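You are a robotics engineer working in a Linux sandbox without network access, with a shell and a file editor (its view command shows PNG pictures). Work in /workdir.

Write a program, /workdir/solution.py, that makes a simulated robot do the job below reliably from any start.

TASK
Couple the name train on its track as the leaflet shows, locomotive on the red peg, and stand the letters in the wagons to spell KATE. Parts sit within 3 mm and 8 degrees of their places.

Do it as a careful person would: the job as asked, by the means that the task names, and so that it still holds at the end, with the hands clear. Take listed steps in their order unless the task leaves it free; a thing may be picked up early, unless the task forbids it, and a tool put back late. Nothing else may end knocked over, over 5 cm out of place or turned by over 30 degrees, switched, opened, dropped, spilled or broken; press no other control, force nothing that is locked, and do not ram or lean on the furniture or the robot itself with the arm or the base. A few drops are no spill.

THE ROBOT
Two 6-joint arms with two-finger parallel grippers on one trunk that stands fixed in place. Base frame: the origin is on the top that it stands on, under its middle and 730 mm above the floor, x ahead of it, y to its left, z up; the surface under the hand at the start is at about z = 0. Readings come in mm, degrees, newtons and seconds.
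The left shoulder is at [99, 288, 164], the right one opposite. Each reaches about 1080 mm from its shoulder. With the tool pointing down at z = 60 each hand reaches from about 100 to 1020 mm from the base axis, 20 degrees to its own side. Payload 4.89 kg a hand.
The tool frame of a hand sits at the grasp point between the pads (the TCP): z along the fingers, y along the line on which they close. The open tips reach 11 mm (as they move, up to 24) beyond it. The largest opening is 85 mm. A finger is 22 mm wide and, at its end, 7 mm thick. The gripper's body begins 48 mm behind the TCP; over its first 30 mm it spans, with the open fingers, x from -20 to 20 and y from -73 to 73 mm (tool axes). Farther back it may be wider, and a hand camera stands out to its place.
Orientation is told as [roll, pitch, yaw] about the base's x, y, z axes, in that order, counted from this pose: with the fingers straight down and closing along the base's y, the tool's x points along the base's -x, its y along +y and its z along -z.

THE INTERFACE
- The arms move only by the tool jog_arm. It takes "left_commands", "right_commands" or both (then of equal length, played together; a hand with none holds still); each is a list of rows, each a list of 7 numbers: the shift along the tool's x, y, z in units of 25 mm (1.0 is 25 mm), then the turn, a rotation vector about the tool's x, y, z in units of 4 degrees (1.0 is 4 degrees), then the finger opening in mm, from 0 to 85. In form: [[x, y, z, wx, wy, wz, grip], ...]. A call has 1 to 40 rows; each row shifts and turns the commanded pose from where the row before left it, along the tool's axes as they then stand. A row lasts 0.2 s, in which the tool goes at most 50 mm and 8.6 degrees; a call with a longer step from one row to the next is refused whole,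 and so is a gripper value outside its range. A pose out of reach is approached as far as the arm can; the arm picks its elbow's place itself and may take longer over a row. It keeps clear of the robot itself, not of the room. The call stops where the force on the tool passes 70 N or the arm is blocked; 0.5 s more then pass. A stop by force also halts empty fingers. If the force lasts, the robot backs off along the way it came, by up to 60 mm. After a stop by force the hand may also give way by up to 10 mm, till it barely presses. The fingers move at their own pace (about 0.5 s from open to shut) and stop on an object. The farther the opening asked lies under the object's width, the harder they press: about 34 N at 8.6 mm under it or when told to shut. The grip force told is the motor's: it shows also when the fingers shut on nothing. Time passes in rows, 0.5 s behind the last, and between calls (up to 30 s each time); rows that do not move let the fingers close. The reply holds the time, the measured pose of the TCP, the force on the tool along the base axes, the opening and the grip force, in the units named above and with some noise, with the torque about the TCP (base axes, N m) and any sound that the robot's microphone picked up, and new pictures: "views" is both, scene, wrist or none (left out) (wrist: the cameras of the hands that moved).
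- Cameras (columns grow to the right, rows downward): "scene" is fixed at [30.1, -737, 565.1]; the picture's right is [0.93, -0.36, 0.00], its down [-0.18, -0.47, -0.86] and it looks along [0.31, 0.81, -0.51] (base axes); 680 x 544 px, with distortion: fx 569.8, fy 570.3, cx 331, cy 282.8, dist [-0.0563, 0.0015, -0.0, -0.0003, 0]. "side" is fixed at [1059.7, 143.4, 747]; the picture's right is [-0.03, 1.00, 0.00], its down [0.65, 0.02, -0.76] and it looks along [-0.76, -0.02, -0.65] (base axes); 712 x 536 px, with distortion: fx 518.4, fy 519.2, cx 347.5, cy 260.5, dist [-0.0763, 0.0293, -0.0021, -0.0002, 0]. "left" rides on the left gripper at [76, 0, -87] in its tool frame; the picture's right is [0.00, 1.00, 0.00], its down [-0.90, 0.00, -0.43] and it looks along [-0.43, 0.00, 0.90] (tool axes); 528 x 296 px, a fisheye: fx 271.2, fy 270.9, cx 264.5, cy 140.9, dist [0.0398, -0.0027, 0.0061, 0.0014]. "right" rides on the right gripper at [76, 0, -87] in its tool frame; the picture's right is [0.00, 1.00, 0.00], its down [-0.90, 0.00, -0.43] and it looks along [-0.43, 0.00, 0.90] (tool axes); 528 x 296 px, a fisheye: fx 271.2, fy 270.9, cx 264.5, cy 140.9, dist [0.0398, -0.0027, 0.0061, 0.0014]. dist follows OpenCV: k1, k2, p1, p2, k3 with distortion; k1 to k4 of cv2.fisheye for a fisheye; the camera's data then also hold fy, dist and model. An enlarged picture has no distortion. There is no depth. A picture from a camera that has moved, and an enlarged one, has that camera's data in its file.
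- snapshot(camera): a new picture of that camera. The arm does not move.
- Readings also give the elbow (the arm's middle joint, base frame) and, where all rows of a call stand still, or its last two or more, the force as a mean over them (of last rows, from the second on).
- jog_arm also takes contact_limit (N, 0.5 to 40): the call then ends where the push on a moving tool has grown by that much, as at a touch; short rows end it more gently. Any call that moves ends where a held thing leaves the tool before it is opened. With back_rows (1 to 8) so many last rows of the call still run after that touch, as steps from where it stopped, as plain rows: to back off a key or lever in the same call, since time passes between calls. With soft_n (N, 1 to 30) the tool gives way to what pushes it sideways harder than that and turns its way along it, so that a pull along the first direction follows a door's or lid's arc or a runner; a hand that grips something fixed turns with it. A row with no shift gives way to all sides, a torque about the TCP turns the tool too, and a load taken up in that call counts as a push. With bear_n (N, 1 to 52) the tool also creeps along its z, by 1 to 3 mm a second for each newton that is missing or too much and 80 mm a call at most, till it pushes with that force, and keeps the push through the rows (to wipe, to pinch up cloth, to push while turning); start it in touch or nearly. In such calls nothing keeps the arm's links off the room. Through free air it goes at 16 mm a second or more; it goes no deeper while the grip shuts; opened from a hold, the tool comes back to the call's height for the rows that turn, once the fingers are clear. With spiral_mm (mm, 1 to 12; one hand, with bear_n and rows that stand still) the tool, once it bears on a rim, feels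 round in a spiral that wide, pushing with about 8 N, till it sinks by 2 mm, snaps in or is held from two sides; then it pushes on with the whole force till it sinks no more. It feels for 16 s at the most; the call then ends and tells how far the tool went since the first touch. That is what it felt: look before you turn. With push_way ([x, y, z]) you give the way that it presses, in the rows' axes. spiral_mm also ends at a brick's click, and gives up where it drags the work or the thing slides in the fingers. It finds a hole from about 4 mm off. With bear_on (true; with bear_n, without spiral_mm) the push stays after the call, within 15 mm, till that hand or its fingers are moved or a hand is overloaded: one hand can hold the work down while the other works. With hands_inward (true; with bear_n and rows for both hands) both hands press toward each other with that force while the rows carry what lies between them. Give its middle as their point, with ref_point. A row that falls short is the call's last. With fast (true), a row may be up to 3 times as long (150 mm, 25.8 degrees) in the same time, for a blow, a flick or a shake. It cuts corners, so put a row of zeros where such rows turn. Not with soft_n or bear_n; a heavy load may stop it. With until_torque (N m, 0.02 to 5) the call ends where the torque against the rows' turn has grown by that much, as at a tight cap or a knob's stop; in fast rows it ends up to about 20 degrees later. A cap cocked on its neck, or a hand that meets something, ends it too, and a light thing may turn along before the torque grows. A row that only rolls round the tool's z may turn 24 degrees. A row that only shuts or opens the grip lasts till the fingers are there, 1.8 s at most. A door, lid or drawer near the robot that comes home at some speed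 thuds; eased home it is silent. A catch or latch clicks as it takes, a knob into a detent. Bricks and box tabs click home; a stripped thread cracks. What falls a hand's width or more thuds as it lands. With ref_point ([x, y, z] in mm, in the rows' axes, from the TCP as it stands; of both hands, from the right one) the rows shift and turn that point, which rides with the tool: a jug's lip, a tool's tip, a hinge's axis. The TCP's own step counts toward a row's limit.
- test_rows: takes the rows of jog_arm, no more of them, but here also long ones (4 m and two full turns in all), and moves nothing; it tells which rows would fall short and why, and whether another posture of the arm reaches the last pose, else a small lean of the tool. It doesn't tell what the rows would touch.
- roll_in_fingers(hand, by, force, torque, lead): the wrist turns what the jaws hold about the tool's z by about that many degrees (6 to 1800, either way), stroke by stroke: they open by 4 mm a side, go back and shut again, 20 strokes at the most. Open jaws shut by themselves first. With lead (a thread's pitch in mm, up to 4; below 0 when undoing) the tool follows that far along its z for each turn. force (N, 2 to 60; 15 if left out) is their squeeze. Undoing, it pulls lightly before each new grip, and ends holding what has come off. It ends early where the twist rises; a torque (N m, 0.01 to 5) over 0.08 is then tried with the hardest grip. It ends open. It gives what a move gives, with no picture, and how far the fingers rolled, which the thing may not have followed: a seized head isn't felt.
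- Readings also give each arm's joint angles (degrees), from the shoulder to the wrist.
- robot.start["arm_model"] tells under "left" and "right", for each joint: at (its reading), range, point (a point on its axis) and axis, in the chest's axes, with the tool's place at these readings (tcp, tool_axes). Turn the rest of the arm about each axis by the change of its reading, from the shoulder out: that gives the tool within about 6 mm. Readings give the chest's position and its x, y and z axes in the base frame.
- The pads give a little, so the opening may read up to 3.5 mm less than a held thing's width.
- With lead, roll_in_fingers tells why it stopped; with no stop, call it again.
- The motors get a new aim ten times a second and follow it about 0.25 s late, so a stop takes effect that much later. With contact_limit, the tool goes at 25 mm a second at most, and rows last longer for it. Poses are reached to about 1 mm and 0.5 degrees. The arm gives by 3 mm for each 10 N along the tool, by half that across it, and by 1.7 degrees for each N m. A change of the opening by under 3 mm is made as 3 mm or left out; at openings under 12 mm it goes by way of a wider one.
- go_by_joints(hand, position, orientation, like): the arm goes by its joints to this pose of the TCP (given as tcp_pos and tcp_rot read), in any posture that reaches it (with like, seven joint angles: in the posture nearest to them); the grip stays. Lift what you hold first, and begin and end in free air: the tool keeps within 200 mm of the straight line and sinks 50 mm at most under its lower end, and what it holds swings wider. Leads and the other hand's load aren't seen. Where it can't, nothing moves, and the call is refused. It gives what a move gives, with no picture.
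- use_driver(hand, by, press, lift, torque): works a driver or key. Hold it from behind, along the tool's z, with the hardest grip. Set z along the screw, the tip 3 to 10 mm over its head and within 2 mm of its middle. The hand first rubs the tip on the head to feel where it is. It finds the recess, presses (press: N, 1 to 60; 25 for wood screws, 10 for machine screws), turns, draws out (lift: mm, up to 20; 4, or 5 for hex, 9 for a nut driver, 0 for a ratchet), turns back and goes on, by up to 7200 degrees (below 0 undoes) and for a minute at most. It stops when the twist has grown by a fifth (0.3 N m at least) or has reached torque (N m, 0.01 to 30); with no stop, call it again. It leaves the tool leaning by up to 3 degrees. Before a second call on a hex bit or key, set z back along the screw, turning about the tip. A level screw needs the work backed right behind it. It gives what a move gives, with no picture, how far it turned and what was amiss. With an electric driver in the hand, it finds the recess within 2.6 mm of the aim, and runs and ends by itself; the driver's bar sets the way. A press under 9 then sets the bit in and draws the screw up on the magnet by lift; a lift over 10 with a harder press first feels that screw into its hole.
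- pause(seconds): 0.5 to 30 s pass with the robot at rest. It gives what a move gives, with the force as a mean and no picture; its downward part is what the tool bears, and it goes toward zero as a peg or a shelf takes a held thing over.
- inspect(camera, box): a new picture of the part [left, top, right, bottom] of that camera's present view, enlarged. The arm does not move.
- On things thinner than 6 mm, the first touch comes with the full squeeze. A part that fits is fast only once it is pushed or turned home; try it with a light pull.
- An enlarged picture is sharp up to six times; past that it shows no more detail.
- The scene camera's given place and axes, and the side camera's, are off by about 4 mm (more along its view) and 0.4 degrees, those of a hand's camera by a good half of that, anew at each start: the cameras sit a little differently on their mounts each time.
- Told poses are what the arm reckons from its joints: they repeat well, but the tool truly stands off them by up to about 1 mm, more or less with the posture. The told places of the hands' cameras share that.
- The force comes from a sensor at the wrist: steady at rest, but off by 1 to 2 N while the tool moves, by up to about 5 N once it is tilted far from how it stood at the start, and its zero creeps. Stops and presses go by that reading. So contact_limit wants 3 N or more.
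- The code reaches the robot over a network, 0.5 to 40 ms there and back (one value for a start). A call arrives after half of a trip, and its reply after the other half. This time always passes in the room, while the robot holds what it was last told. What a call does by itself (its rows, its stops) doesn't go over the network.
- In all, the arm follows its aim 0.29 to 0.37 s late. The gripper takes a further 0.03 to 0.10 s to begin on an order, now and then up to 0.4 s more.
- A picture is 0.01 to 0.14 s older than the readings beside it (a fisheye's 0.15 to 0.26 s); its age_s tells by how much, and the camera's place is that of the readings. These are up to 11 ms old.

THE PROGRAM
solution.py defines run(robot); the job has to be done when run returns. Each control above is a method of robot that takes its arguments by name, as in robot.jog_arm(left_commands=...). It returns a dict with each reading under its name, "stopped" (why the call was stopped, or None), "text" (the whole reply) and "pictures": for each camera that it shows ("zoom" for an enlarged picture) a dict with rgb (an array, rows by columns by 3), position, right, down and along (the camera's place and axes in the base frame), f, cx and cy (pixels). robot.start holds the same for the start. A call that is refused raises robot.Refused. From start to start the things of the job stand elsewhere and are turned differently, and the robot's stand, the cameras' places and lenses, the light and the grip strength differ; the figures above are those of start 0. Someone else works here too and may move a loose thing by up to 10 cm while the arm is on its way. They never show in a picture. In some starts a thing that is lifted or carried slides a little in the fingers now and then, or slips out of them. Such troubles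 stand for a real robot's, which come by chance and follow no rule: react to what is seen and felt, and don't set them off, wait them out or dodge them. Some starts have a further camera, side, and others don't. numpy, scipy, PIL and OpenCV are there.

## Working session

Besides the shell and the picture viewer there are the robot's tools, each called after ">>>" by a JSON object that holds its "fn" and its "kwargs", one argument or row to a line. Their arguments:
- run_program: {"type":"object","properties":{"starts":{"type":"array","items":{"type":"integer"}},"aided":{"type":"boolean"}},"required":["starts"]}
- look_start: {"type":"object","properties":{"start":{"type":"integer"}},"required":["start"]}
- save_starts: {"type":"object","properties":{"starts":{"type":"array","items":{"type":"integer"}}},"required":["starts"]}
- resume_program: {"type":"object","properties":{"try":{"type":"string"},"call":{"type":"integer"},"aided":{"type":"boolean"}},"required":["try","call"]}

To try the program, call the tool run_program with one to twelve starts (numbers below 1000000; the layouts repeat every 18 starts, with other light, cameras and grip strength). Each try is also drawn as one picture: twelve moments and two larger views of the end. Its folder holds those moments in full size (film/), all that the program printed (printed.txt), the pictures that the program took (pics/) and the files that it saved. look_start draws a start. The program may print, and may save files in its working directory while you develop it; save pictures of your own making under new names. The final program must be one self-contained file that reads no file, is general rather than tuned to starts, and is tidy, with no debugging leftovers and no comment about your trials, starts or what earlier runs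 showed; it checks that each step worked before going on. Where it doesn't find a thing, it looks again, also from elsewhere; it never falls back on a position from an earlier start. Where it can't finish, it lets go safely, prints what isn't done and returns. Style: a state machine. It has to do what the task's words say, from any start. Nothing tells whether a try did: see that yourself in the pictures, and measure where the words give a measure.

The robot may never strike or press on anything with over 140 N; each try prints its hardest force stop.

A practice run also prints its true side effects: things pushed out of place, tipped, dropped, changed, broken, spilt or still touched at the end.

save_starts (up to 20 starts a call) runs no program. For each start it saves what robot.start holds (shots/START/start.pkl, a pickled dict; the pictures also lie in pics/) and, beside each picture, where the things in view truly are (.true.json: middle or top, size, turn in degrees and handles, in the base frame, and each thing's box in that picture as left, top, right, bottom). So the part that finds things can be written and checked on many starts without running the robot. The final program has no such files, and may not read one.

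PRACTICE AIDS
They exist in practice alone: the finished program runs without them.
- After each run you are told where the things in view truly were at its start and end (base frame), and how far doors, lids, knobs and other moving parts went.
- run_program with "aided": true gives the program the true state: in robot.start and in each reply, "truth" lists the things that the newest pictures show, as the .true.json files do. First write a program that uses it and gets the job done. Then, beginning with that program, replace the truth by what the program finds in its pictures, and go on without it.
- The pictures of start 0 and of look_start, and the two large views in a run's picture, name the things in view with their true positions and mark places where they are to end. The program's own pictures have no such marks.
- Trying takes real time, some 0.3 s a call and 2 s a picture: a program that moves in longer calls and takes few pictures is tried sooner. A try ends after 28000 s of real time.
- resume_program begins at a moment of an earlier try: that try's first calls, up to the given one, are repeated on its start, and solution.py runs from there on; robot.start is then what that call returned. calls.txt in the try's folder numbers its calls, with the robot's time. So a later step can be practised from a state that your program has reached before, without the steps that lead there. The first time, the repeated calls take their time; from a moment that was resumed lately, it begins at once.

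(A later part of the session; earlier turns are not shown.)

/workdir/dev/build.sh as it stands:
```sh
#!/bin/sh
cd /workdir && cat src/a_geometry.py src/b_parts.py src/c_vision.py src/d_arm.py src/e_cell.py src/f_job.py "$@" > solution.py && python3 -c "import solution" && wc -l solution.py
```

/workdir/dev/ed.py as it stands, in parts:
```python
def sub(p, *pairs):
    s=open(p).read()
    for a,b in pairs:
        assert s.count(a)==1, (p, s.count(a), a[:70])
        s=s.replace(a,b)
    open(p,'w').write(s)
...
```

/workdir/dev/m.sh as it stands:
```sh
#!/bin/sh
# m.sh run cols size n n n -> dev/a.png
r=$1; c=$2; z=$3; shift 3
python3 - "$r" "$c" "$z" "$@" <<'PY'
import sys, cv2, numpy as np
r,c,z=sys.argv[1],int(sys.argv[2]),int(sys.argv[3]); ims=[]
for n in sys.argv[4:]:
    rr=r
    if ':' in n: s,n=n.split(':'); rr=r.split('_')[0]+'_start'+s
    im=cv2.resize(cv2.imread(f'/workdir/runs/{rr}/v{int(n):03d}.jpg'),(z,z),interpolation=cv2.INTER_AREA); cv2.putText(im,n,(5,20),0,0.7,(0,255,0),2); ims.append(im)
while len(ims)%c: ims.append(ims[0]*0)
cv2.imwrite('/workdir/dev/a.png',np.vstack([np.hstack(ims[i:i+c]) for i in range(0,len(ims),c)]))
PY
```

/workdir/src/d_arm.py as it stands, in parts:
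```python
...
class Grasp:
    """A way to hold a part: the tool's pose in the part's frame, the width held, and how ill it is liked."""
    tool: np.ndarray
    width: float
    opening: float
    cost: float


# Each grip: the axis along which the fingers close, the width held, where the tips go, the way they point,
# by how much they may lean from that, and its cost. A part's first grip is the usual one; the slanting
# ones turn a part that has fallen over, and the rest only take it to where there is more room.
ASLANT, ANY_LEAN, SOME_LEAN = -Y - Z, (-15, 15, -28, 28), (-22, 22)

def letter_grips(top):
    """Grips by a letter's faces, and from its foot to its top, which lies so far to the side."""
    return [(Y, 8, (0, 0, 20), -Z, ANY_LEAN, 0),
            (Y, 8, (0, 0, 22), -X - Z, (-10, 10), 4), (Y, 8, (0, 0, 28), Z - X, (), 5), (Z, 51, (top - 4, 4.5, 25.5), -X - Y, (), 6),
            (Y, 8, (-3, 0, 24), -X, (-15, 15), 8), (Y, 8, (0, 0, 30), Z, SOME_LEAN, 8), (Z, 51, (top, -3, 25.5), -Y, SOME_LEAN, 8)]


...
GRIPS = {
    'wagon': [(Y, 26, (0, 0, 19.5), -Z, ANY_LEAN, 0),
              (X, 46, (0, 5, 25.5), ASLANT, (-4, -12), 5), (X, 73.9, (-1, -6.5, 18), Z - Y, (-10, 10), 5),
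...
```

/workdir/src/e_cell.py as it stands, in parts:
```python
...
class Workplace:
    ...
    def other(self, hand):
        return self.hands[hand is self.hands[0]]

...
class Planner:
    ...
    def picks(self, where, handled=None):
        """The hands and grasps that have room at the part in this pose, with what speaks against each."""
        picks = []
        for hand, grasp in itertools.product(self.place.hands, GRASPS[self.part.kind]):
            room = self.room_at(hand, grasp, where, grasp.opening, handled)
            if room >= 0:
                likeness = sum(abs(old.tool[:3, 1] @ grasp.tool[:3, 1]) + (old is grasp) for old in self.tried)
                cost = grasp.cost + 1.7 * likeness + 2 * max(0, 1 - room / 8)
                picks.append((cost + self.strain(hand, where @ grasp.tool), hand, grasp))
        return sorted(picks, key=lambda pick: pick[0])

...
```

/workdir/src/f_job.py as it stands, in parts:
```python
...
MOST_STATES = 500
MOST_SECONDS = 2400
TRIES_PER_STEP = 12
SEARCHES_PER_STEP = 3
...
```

```bash
cd /workdir && sleep 45; cat /tmp/p1.txt; grep -n "EXAMINE\|PICK\|MAKE_PLAN\|RECOVER\|OVER\|feel\|find A\|fit A" runs/014_start57/trace.txt | awk '{t=substr($1,index($1,"[")+1)+0} t>690 && t<880' | cut -d: -f2- | cut -c1-150; grep -n "view" runs/014_start57/trace.txt | awk '{t=substr($1,index($1,"[")+1)+0} t>725 && t<815' | cut -d: -f2- | tr '\n' ' '
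```

```text
1s 15 L14 st2 wagon [214. 426.  21.] yaw180 tilt24 near155 r26/2.3(2)
1s 18 L14 st2 wagon [208. 429.  21.] yaw180 tilt24 near148 r26/2.3(2)
0s 69 L14 st1 wagon [208. 427.  21.] yaw180 tilt24 near148 r26/2.3(2)
0s 82 L14 st2 wagon [213. 429.  21.] yaw180 tilt24 near153 r26/2.3(2)
bad 0
[699] EXAMINE step 6 call 364 A [ 363.4 -225.5   29. ] yaw -97.9 tilt 93.0 up [ 0.07 -1.   -0.05]
[702]     find A s0.28 sh1.00 d [ 10.13  -0.41   9.94  -2.01   0.59 -11.29]
[702]     fit A s0.03 sh1.00 d [-0.97 -0.28 -0.67 -0.43  2.82 -2.21]
[702]     fit A s0.03 sh1.00 d [-0.41  0.24 -0.25  0.66  0.99  0.8 ]
[702]     fit A s0.25 sh1.00 d [ 0.08 -0.04  0.08 -0.01 -0.01  0.05]
[702]   OVER the part is no longer where it was
[702] EXAMINE step 6 call 367 A [ 371.8 -237.3   28.8] yaw -97.7 tilt 94.9 up [ 0.27 -0.96 -0.09]
[711]     find A s0.25 sh1.00 d [ 0.92  0.09  9.21  0.04 -1.55 -4.85]
[711]   OVER the part is no longer where it was
[719]     fit A s0.06 sh1.00 d [ 3.95 -3.91  1.3  -9.59 -3.12  0.54]
[719]     fit A s0.07 sh1.00 d [-3.97  3.9   1.29  9.55  3.15  0.51]
[719]     fit A s0.59 sh1.00 d [-0.71  1.8  -0.64 -0.49 -0.18  0.44]
[719] EXAMINE step 6 call 373 A [ 383.2 -229.3   17.2] yaw -99.8 tilt 86.4 up [ 0.02 -1.    0.06]
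[730]     find A s0.62 sh1.00 d [-1.84  6.54  0.01 -1.13 -0.64  1.18]
[730]     fit A s0.03 sh1.00 d [-0.27 -0.15 -0.28 -1.07 -0.54  1.5 ]
[730]     fit A s0.03 sh1.00 d [ 0.26  0.16 -0.28  1.07  0.54  1.49]
[730]     fit A s0.66 sh1.00 d [-1.21  2.25 -1.55 -0.96 -0.43  0.74]
[730] MAKE_PLAN step 6 call 376 A [ 382.3 -225.3    6.4] yaw -98.5 tilt 88.8 up [-0.01 -1.    0.02]
[730] PICK step 6 call 378 right w51 o73 cost 8.0 z [0. 1. 0.] x [-1.  0.  0.] stop [185. -56.   4.]
[743]     find A s0.73 sh1.00 d [-1.42  0.91 -1.85 -1.45 -0.3  -0.83]
[743]     fit A s0.17 sh1.00 d [-0.96  1.81 -0.7  -0.75 -0.27 -0.33]
[746]   feel right to [ 381.  -223.3   57.9] off [ 0.5 -0.4  0.1] F [-0.6, 0.4, 0.2]
[750]   feel right to [ 380.9 -223.4   22.9] off [1.2 0.1 3.8] F [-1.2, 0.1, 1.8]
[750] RECOVER step 6 call 383 the fingers met something on their way to the part
[756]   feel right to [ 381.6 -223.    76.7] off [ 0.4 -0.4  0. ] F [0.0, -0.4, -0.5]
[761]     find A s0.71 sh1.00 d [  1.77   5.04   0.83   4.27  -0.83 -11.89]
[761]     fit A s0.05 sh1.00 d [ 3.76 -1.09  0.73 -4.49 -6.31 -0.56]
[761]     fit A s0.05 sh1.00 d [-3.76  1.19  0.75  4.72  6.33 -0.56]
[761]     fit A s0.72 sh1.00 d [ 0.03  2.76 -0.44 -1.96 -0.02  0.04]
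[791] EXAMINE step 6 call 412 A [ 380.7 -223.4    6.2] yaw -98.3 tilt 72.6 up [ 0.28 -0.91  0.3 ]
[795]     find A s0.37 sh1.00 d [-1.59 -2.06  0.16 -4.99  4.65 15.56]
[795]     fit A s0.03 sh1.00 d [-0.44  0.51 -0.31  1.41  0.94  0.15]
[795]     fit A s0.03 sh1.00 d [ 0.43 -0.51 -0.31 -1.41 -0.93  0.17]
[795]     fit A s0.67 sh1.00 d [ 0.84 -2.45 -2.18  0.9   0.22  1.38]
[795] MAKE_PLAN step 6 call 415 A [ 383.6 -225.3    7.9] yaw -98.6 tilt 88.4 up [ 0.   -1.    0.03]
[795] PICK step 6 call 417 right w24 o46 cost 9.0 z [0. 1. 0.] x [0. 0. 1.] stop [185. -56.   4.]
[804]     find A s0.73 sh1.00 d [-0.78  2.22 -2.81 -1.27 -0.43 -0.03]
[804]     fit A s0.70 sh1.00 d [-0.79  2.6  -2.99 -1.3  -0.41 -0.  ]
[806]   feel right to [ 390.  -225.1   61.1] off [ 0.1 -0.7  0.4] F [-0.3, 0.3, 0.3]
[810]   feel right to [ 390.2 -225.2   26.1] off [ 0.2 -0.8  7.4] F [-0.5, 0.1, 1.6]
[810] RECOVER step 6 call 422 the fingers met something on their way to the part
[817]   feel right to [ 390.1 -225.9   83.6] off [ 0.1  0.3 -0.6] F [-0.2, 0.0, -0.8]
[821]     find A s0.66 sh1.00 d [-0.3   0.78 -0.54 -3.51 -0.22  6.78]
[821]     fit A s0.03 sh1.00 d [ 0.57 -1.35  0.36 -3.02  0.4   0.  ]
[821]     fit A s0.04 sh1.00 d [-0.53  1.33  0.37  3.05 -0.4  -0.  ]
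[821]     fit A s0.59 sh1.00 d [-0.11  0.52 -0.3  -0.12 -0.03 -0.19]
[852] EXAMINE step 6 call 451 A [ 380.4 -223.3    2.3] yaw -98.1 tilt 93.2 up [-0.12 -0.99 -0.06]
[855]     find A s0.71 sh0.99 d [ 0.42  0.05  0.31  3.86 -0.44 -7.37]
[855]     fit A s0.07 sh1.00 d [-1.72 -0.01 -0.2  -0.59  4.15 -0.98]
[855]     fit A s0.04 sh1.00 d [ 1.72  0.01 -0.2   0.6  -4.13 -0.97]
[855]     fit A s0.40 sh1.00 d [-0.08 -0.43  0.22 -0.15  0.02 -0.07]
[855] MAKE_PLAN step 6 call 454 A [ 380.7 -223.7    3.9] yaw -97.5 tilt 89.3 up [ 0.01 -1.    0.01]
[855] PICK step 6 call 456 right w51 o73 cost 8.0 z [0. 1. 0.] x [1. 0. 0.] stop [185. -57.   4.]
[867]     find A s0.69 sh1.00 d [-0.27 -0.98 -0.06 -0.16  0.86  0.87]
[867]     fit A s0.61 sh1.00 d [-0.43 -0.68 -0.03 -0.74  0.61  0.65]
[869]   feel right to [ 380.  -223.9   57.9] off [0.5 0.2 0.1] F [0.1, -0.2, -0.1]
[874]   feel right to [ 380.4 -223.8   22.9] off [ 1.4 -0.1  2.9] F [0.3, -0.6, 7.6]
[874] RECOVER step 6 call 461 the fingers met something on their way to the part
[730]   view 97 [743]   view 98 [761]   view 99 [768]   view 100 [772]   view 101 [780]   view 102 [783]   view 103 [786]   view 104 [788]   view 105 [791]   view 106 [795]   view 107 [804]   view 108 
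```

```bash
cd /workdir && dev/m.sh 014_start57 3 480 97 98 108
```

```text
(no output)
```

View /workdir/dev/a.png

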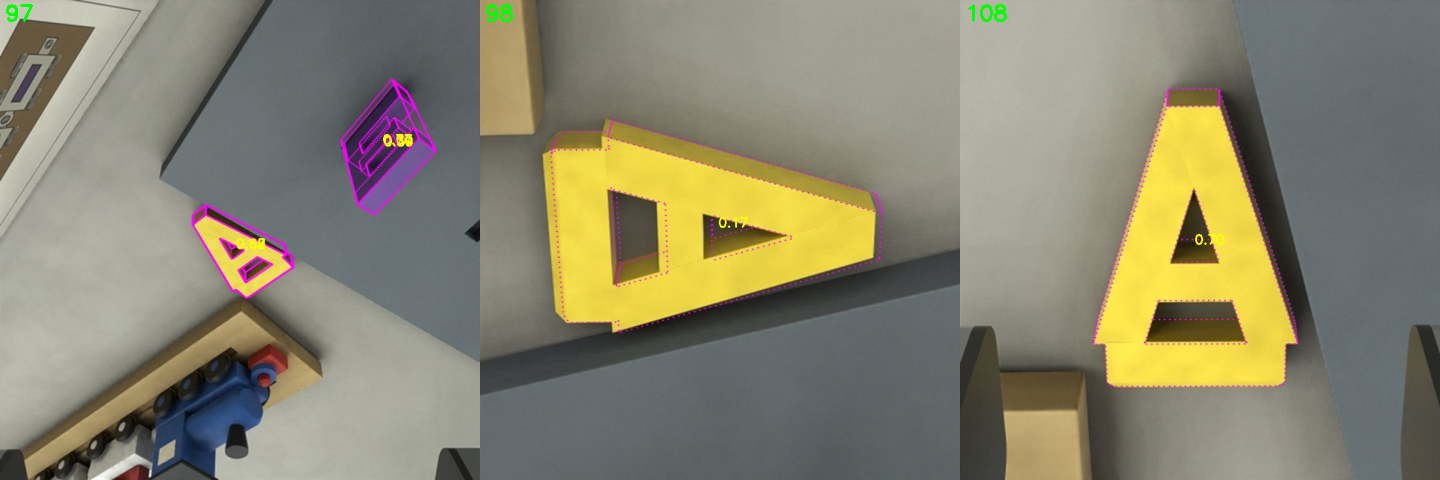

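```bash
cd /workdir && python3 - <<'E'
import sys; sys.path.insert(0,'dev')
from ed import *
sub('src/d_arm.py',
("""            (Y, 8, (-3, 0, 24), -X, (-15, 15), 8), (Y, 8, (0, 0, 30), Z, SOME_LEAN, 8), (Z, 51, (top, -3, 25.5), -Y, SOME_LEAN, 8)]
""","""            (Y, 8, (-3, 0, 24), -X, (-15, 15), 8), (Y, 8, (0, 0, 30), Z, SOME_LEAN, 8), (Z, 51, (top, -3, 25.5), -Y, SOME_LEAN, 8),
            (Z, 51, (-10, -3, 25.5), -Y, (), 8.5), (Z, 51, (10, -3, 25.5), -Y, (), 8.5)]
"""),
("'wagon': [(Y, 26, (0, 0, 19.5), -Z, ANY_LEAN, 0),","'wagon': [(Y, 26, (0, 0, 19.5), -Z, (*ANY_LEAN, -40, 40), 0),"))
sub('src/e_cell.py',
("""                likeness = sum(abs(old.tool[:3, 1] @ grasp.tool[:3, 1]) + (old is grasp) for old in self.tried)
                cost = grasp.cost + 1.7 * likeness + 2 * max(0, 1 - room / 8)
""","""                cost = grasp.cost + 1.4 * sum(map(grasp.likeness, self.tried)) + 2 * max(0, 1 - room / 8)
"""))
sub('src/d_arm.py',("""    opening: float
    cost: float
""","""    opening: float
    cost: float

    def likeness(self, other):
        \"\"\"From 0 to 3: whether both close the same way, come to the same place, and open as wide.\"\"\"
        same_place = np.allclose(self.tool[:3, 2:], other.tool[:3, 2:])
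        return abs(self.tool[:3, 1] @ other.tool[:3, 1]) + same_place + (self.opening == other.opening)
"""))
sub('src/f_job.py',("MOST_SECONDS = 2400\nTRIES_PER_STEP = 12","MOST_SECONDS = 3000\nTRIES_PER_STEP = 20"))
E
dev/r.sh o_grasp.py wagon | grep "^wa 26" | cut -c1-170;  dev/r.sh o_grasp.py A K | grep "^. 51 \[ 0. -1" | cut -c1-170; dev/r.sh x.py | head -12 | cut -c1-150; (dev/r.sh o_plan.py 0 1 2 3 4 5 6 7 8 > /tmp/p1.txt 2>&1 &) ; dev/r.sh o_plan.py 9 10 11 12 13 14 15 16 17 > /tmp/p2.txt 2>&1; sleep 10; cat /tmp/p1.txt /tmp/p2.txt | sed 's/ [KTE]:r0.0([0-9]*)//g' | cut -c1-220
```

```text
wa 26 [ 0.  0. -1.] | 12.8 n990 c[  0. -13.  25.] 12.8 n990 c[ 0. 13. 25.] | room [8.0, 3.3] body 5 floor 19.4/19.2@0
wa 26 [ 0.26  0.   -0.97] | 12.8 n817 c[ -2. -13.  26.] 12.8 n817 c[-2. 13. 26.] | room [7.6, 2.8] body 5 floor 18.9/19.4@15
wa 26 [-0.26  0.   -0.97] | 12.8 n817 c[  2. -13.  26.] 12.8 n817 c[ 2. 13. 26.] | room [7.6, 2.8] body 5 floor 18.9/19.4@15
wa 26 [ 0.47  0.   -0.88] | 12.8 n698 c[ -5. -13.  26.] 12.8 n698 c[-5. 13. 26.] | room [7.3, 2.4] body 5 floor 18.5/19.3@28
wa 26 [-0.47  0.   -0.88] | 12.8 n698 c[  5. -13.  26.] 12.8 n698 c[ 5. 13. 26.] | room [7.3, 2.4] body 5 floor 18.5/19.3@28
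wa 26 [ 0.64  0.   -0.77] | 12.8 n633 c[ -7. -13.  26.] 12.8 n633 c[-7. 13. 26.] | room [7.0, 2.4] body 5 floor 18.2/19.1@40
wa 26 [-0.64  0.   -0.77] | 12.8 n633 c[  7. -13.  26.] 12.8 n633 c[ 7. 13. 26.] | room [7.0, 2.4] body 5 floor 18.2/19.1@40
A 51 [ 0. -1.  0.] | 25.2 n630 c[0. 0. 0.] 25.2 n255 c[ 0.  0. 51.] | room [11.0, 5.5] body 5 floor 1.0/0.8@0
A 51 [ 0. -1.  0.] | 25.2 n448 c[-7.  0.  0.] 25.2 n165 c[-2.  0. 51.] | room [11.0, 5.5] body 5 floor 1.0/0.8@0
A 51 [ 0. -1.  0.] | 25.2 n448 c[7. 0. 0.] 25.2 n165 c[ 2.  0. 51.] | room [11.0, 5.5] body 5 floor 1.0/0.8@0
K 51 [ 0. -1.  0.] | 25.2 n476 c[6. 0. 0.] 25.2 n330 c[12.  0. 51.] | room [11.0, 5.5] body 5 floor 1.0/0.8@0
K 51 [ 0. -1.  0.] | 25.2 n448 c[-7.  0.  0.] 25.2 n255 c[-13.   0.  51.] | room [11.0, 5.5] body 5 floor 1.0/0.8@0
K 51 [ 0. -1.  0.] | 25.2 n448 c[7. 0. 0.] 25.2 n330 c[12.  0. 51.] | room [11.0, 5.5] body 5 floor 1.0/0.8@0
leaflet [525.65820328  -7.66336006  -0.78879094] [524.5  -8.    1. ]
left 3.6 26 48 [-0.28 -0.   -0.96] [ 0.96 -0.01 -0.28] 6.8 True True
right 4.4 26 48 [-0.08 -0.   -1.  ] [ 1.   -0.01 -0.08] 11.1 True True
left 4.6 26 37 [-0.28 -0.   -0.96] [ 0.96 -0.01 -0.28] 6.8 True True
right 5.4 26 37 [-0.08 -0.   -1.  ] [ 1.   -0.01 -0.08] 11.1 True True
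right 5.5 26 48 [-0.28 -0.   -0.96] [ 0.96 -0.01 -0.28] 31.0 True True
right 6.5 26 37 [-0.28 -0.   -0.96] [ 0.96 -0.01 -0.28] 31.0 True True
<bound method Job.pick of <sol.Job object at 0x7f37f3b801a0>>
left [ 0.4  -0.01 -0.92] [ 0.92 -0.    0.4 ] [-inf, -inf, -inf]
left [ 0.4  -0.01 -0.92] [-0.92  0.   -0.4 ] [-inf, -inf, -inf]
left [ 0.15 -0.01 -0.99] [ 0.99 -0.01  0.15] [-inf, -inf, -inf]
left [ 0.15 -0.01 -0.99] [-0.99  0.01 -0.15] [-inf, -inf, -inf]
0 14s l:l0.0(24) w:l0.0(90) w:r0.0(30) w:l0.0(52) w:l3.0(26) A:r0.0(58)
1 14s l:l0.0(56) w:l0.0(76) w:l0.0(72) w:l0.0(60) w:r0.0(40) A:r0.0(42)
2 13s l:l0.0(56) w:l0.0(58) w:l0.0(76) w:l0.0(76) w:r0.0(28) A:r0.0(42)
3 14s l:l5.0(22) w:l0.0(72) w:l0.0(70) w:r2.3(26) w:r0.0(40) A:l0.0(20)
4 13s l:l0.0(48) w:l0.0(76) w:l0.0(46) w:l0.0(60) w:l3.3(14) A:r0.0(42)
5 13s l:l5.0(30) w:l0.0(78) w:l0.0(76) w:l0.0(56) w:r1.2(40) A:r1.2(42)
6 15s l:l0.0(28) w:r0.0(60) w:l0.0(66) w:r3.3(16) w:l0.0(38) A:r0.0(62)
7 16s l:l0.0(44) w:l0.0(82) w:l0.0(76) w:r0.0(28) w:l0.0(42) A:r0.0(42)
8 15s l:l0.0(62) w:l0.0(68) w:l0.0(70) w:l3.0(52) w:l0.0(40) A:r0.0(58)
9 12s l:r0.0(28) w:l0.0(68) w:l0.0(48) w:r0.0(44) w:l0.0(64) A:r2.3(24)
10 18s l:l0.0(44) w:l0.0(56) w:l0.0(86) w:l0.0(54) w:l5.0(18)>[180.  61.] w:r0.0(52) A:r2.3(24)
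11 17s l:l0.0(36) w:l0.0(48) w:l0.0(78) w:l1.2(40) w:l0.0(60) A:r0.0(58)
12 13s l:l0.0(44) w:l0.0(70) w:l0.0(64) w:r1.2(32) w:l0.0(50) A:l0.0(24)
13 14s l:l0.0(56) w:r0.0(54) w:l0.0(68) w:r0.0(32) w:l0.0(46) A:r0.0(58)
14 17s l:l5.0(32)>[407. 295.] l:r5.0(48)>[301. 210.] l:l0.0(52) w:l0.0(60) w:l0.0(58) w:r2.3(6) w:l0.0(32) A:r0.0(58)
15 13s l:l0.0(30) w:l0.0(74) w:r1.2(28) w:l0.0(54) w:l0.0(54) A:l0.0(34)
16 16s l:l0.0(36) w:l0.0(86) w:l0.0(74) w:r1.2(38) w:l0.0(40) A:r0.0(58)
17 12s l:l0.0(54) w:r2.3(34) w:l1.2(38) w:l0.0(46) w:l1.2(36) A:r0.0(58)
```

```bash
cd /workdir && ls && ls dev src && cat dev/build.sh && cat dev/trace.py && wc -l src/*
```

```text
dev
pics
runs
shots
solution.py
src
start0
dev:
a.png
an_mast.py
an_mast2.py
an_reach.py
an_reach2.py
an_reach3.py
b.png
build.sh
common.py
ed.py
h_cal.py
h_col.py
h_flip.py
h_load.py
h_rev.py
h_sup.py
lib0.py
loco_fit.pkl
m.sh
m0.png
m1.png
m_let.py
m_wagon.py
meas.py
mk_real.py
mont.py
o_fall.py
o_grasp.py
o_move.py
o_plan.py
r.sh
real.pkl
rep.py
slid.py
summ.py
t.sh
t_mast.py
t_reach.py
t_survey.py
trace.py
track_fit.pkl
v_leaflet.py
v_survey.py
wagon_fit.pkl
x.py

src:
a_geometry.py
b_parts.py
c_vision.py
d_arm.py
e_cell.py
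f_job.py
#!/bin/sh
cd /workdir && cat src/a_geometry.py src/b_parts.py src/c_vision.py src/d_arm.py src/e_cell.py src/f_job.py "$@" > solution.py && python3 -c "import solution" && wc -l solution.py


# ---- dev tracing
import time as _time, pickle as _pickle, sys as _sys
DEV_SECONDS, DEV_EXTRA = 1500, 18
DEV_LETGO = (0.25, 0.5, 4)  # chance per carry of a vehicle, of a letter, and most times: practice of the recovery
np.set_printoptions(suppress=True, linewidth=200)
_T = dict(n=0, t=0.0, view=None, items=[], log=open('trace.txt', 'w'), truth=None, t0=_time.time())
def _log(*a):
    print(f"[{_T['t']:.0f}]", *a, file=_T['log'], flush=True)
def _desc(t):
    R = t.pose[:3, :3]
    return f"{t.kind} {t.middle.round(1)} yaw {np.degrees(np.arctan2(R[1,0],R[0,0])):.1f} tilt {t.tilt:.1f}"
def _flush():
    v = _T['view']
    if v is None: return
    im = cv2.resize(v._rgb, None, fx=1.5, fy=1.5, interpolation=cv2.INTER_CUBIC)
    for kind, p, known, text in _T['items']:
        t = Thing(kind, p)
        P = apply(p, t.shape.edges[t.shape.edges_from(apply(inverse(p), v.eye))])
        keep = v.blockers; v.blockers = [Thing(b.kind, q, b.shape) for b, q in v._blockers if b is not known] + v._screens
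        for u in v.project(P[v.shows(P)]):
            cv2.circle(im, tuple(((u + .5) * 24 - 8).astype(int)), 12, (255, 0, 255), -1, cv2.LINE_AA, 4)
        v.blockers = keep
        cv2.putText(im, text, tuple((v.project(t.landmark) * 1.5).clip(30, 700).astype(int)), 0, 0.7, (255, 255, 0), 2)
    cv2.imwrite(f"v{v._n:03d}.jpg", im[:, :, ::-1], [cv2.IMWRITE_JPEG_QUALITY, 85])
    _T['view'], _T['items'] = None, []
def _wrap(cls, name, after):
    f = getattr(cls, name)
    def g(self, *a, **k):
        r = f(self, *a, **k); after(self, r, *a, **k); return r
    g.__name__ = name; setattr(cls, name, g)
def _view_init(self, r, picture, camera, blockers=()):
    _flush(); _T['n'] += 1; self._n = _T['n']; self._rgb = picture['rgb']; _T['view'] = self
    self._screens = [b for b in blockers if isinstance(b, Screen)]; blockers = [b for b in blockers if not isinstance(b, Screen)]; self._blockers = [(b, b.pose.copy()) for b in blockers]
    _pickle.dump(dict(png=cv2.imencode('.png', picture['rgb'])[1], f=picture['f'], cx=picture['cx'], cy=picture['cy'], camera=camera, width=_T.get('width'),
                      blockers=[(b.kind, b.pose) for b in blockers], state=_T.get('state'), part=_T['job'].part and (_T['job'].part.kind, _T['job'].part.pose), hold=_T['job'].plan and inverse(_T['job'].plan.grasp.tool), tool=_T.get('tool'), step=_T['job'].step), open(f"v{self._n:03d}.pkl", 'wb'))
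    _log('  view', self._n)
_wrap(View, '__init__', _view_init)
_depth = [0]
def _traced(name):
    f = getattr(View, name)
    def g(self, known, *a, **k):
        _depth[0] += 1
        try: r = f(self, known, *a, **k)
        finally: _depth[0] -= 1
        if not _depth[0]:
            if known.pose is not None:
                ref = a[1] if name == 'fit' and len(a) > 1 else known.pose
                _log(f'    {name} {known.kind} s{r.merit:.2f} sh{r.shown:.2f} d', to_twist(inverse(ref) @ r.pose).round(2))
                _T['items'] = [i for i in _T['items'] if i[2] is not known]
            elif r.merit > 0.3: _log(f'    seen {_desc(r)} s{r.merit:.2f} sh{r.shown:.2f}')
            if known.pose is not None or r.merit > 0.3: _T['items'].append((known.kind, r.pose, known, f'{r.merit:.2f}'))
        return r
    setattr(View, name, g)
_traced('fit'); _traced('find')
_wrap(Hand, 'feel_to', lambda s, r, goal, *a, **k: _log(f'  feel {s.side} to {goal[:3,3].round(1)} off {(s.tool-goal)[:3,3].round(1)} F {_T["F"][s.side]}'))
_wrap(Hand, 'grip', lambda s, r, o: _log(f'  grip {o:.0f} -> {s.width} F {_T["F"][s.side]}'))
_wrap(Hand, 'reaches', lambda s, r, p: r or _log('  unreachable', s.side, p[-1][:3, 3].round(), _T['text'][:110]))
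_wrap(Workplace, 'travel', lambda s, r, h, g, *a, **k: _log(f'  travel {h.side} {g[:3,3].round()} tilt {angle_between(g[:3,2],-Z):.0f} {r}'))
_cal = Hand.calibrate
def _calibrate(self, track, looks):
    m = self.mount; r = _cal(self, track, looks); _log('  mount', self.side, len(looks), to_twist(inverse(m) @ self.mount).round(2), self.offset.round(1), _desc(Thing('track', r))); return r
Hand.calibrate = _calibrate
_hv = Hand.view
def _hand_view(self, *a, **k):
    _T['width'] = self.width; _T['tool'] = self.tool; return _hv(self, *a, **k)
Hand.view = _hand_view
_wrap(Train, 'is_home', lambda s, r, step, part: gap(s.goal(step), part.pose)[0] > 30 or _log('  home?', r, part.kind, to_twist(inverse(s.goal(step)) @ part.pose).round(2)))
def _so(s, r, trouble): print(f"[{_T['t']:.0f}] over step {s.step}: {trouble}"); _log('  OVER', trouble)
_wrap(Job, 'start_over', _so)
def _state(name):
    f = getattr(Job, name)
    def g(self):
        _T['state'] = name; _T['job'] = self
        extra = ''
        if name in ('examine', 'make_plan'): extra = _desc(self.part) + f' up {self.part.pose[2,:3].round(2)}'
        if name == 'pick':
            G = self.plan.grasp; extra = f"{self.plan.hand.side} w{G.width} o{G.opening} cost {G.cost:.1f} z {G.tool[:3,2].round(2)} x {G.tool[:3,0].round(2)} stop {None if self.plan.stop is None else self.plan.stop[:3,3].round()}"
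        if name in ('recover', 'search', 'find_track', 'set_down') or name == 'begin' and self.troubles: extra = self.troubles.get(self.step, ''); print(f"[{_T['t']:.0f}] {name} step {self.step}: {extra}")
        _log(name.upper(), f'step {self.step} call {_T.get("calls")}', extra)
        if name == 'choose' and (_T['t'] > DEV_SECONDS or sum(self.tries.values()) - 1 - len(self.train.parts) > DEV_EXTRA): print('dev abort'); return None
        return f(self)
    g.__name__ = name; setattr(Job, name, g)
for _n in ('begin find_leaflet survey calibrate choose search examine make_plan pick put_in_place set_down let_go accept recover look_round inspect resume finish find_track').split():
    if hasattr(Job, _n): _state(_n)
def _let_go(robot, k):
    job = _T['job']
    if 'rng' not in _T: _T['rng'] = np.random.default_rng(int(robot.start['pictures']['scene']['rgb'].sum())); _T['lets'] = 0
    if _T.get('state') != 'put_in_place' or 'contact_limit' in k or not job.place.loads or _T.get('carry') is job.plan: return None
    key = job.plan.hand.side + '_commands'
    if key not in k or len(k[key]) < 8: return None
    _T['carry'] = job.plan
    if _T['lets'] >= DEV_LETGO[2] or _T['rng'].random() >= DEV_LETGO[job.part.kind in WORD]: return None
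    _T['lets'] += 1
    rows = [list(r) for r in k[key][:min(30, _T['rng'].integers(3, len(k[key]) - 1))]]
    if job.part.kind in WORD and _T['rng'].random() < 0.6:
        rows += [[0, 0, 0, 2.0, 0, 0, 0.0] for _ in range(3)] + [[0] * 7 for _ in range(4)]
    for r in rows[-2:]: r[6] = min(job.plan.grasp.width + 25, 85)
    robot.jog_arm(**{key: rows})
    r = dict(robot.jog_arm(**{key: [[0] * 7]})); r['stopped'] = 'practice: let go'
    print(f"[{_T['t']:.0f}] practice let go of {job.part.kind} at", r[job.plan.hand.side + '_tcp_pos'])
    return r
class _Robot:
    def __init__(self, robot): self._r = robot; self.start = robot.start; self.Refused = robot.Refused
    def __getattr__(self, name):
        def call(**k):
            _T['calls'] = _T.get('calls', 0) + 1
            r = _let_go(self._r, k) if name == 'jog_arm' else None
            r = r or getattr(self._r, name)(**k)
            _T['t'] = r.get('time_s', _T['t']); _T['text'] = r['text']
            if 'left_ft_force' in r: _T['F'] = {s: r[s + '_ft_force'] for s in ('left', 'right')}
            if r['stopped']: _log('  STOPPED', r['stopped'][:150])
            snd = [f'{a}: {b}' for a, b in r.items() if 'sound' in a or 'heard' in a or 'microphone' in a]
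            if snd: _log('  SOUND', snd)
            return r
        return call
_run = run
def run(robot):
    try:
        _run(_Robot(robot))
    finally:
        _flush(); j = _T['job']
  251 src/a_geometry.py
  129 src/b_parts.py
  276 src/c_vision.py
  337 src/d_arm.py
  378 src/e_cell.py
  396 src/f_job.py
 1767 total
```

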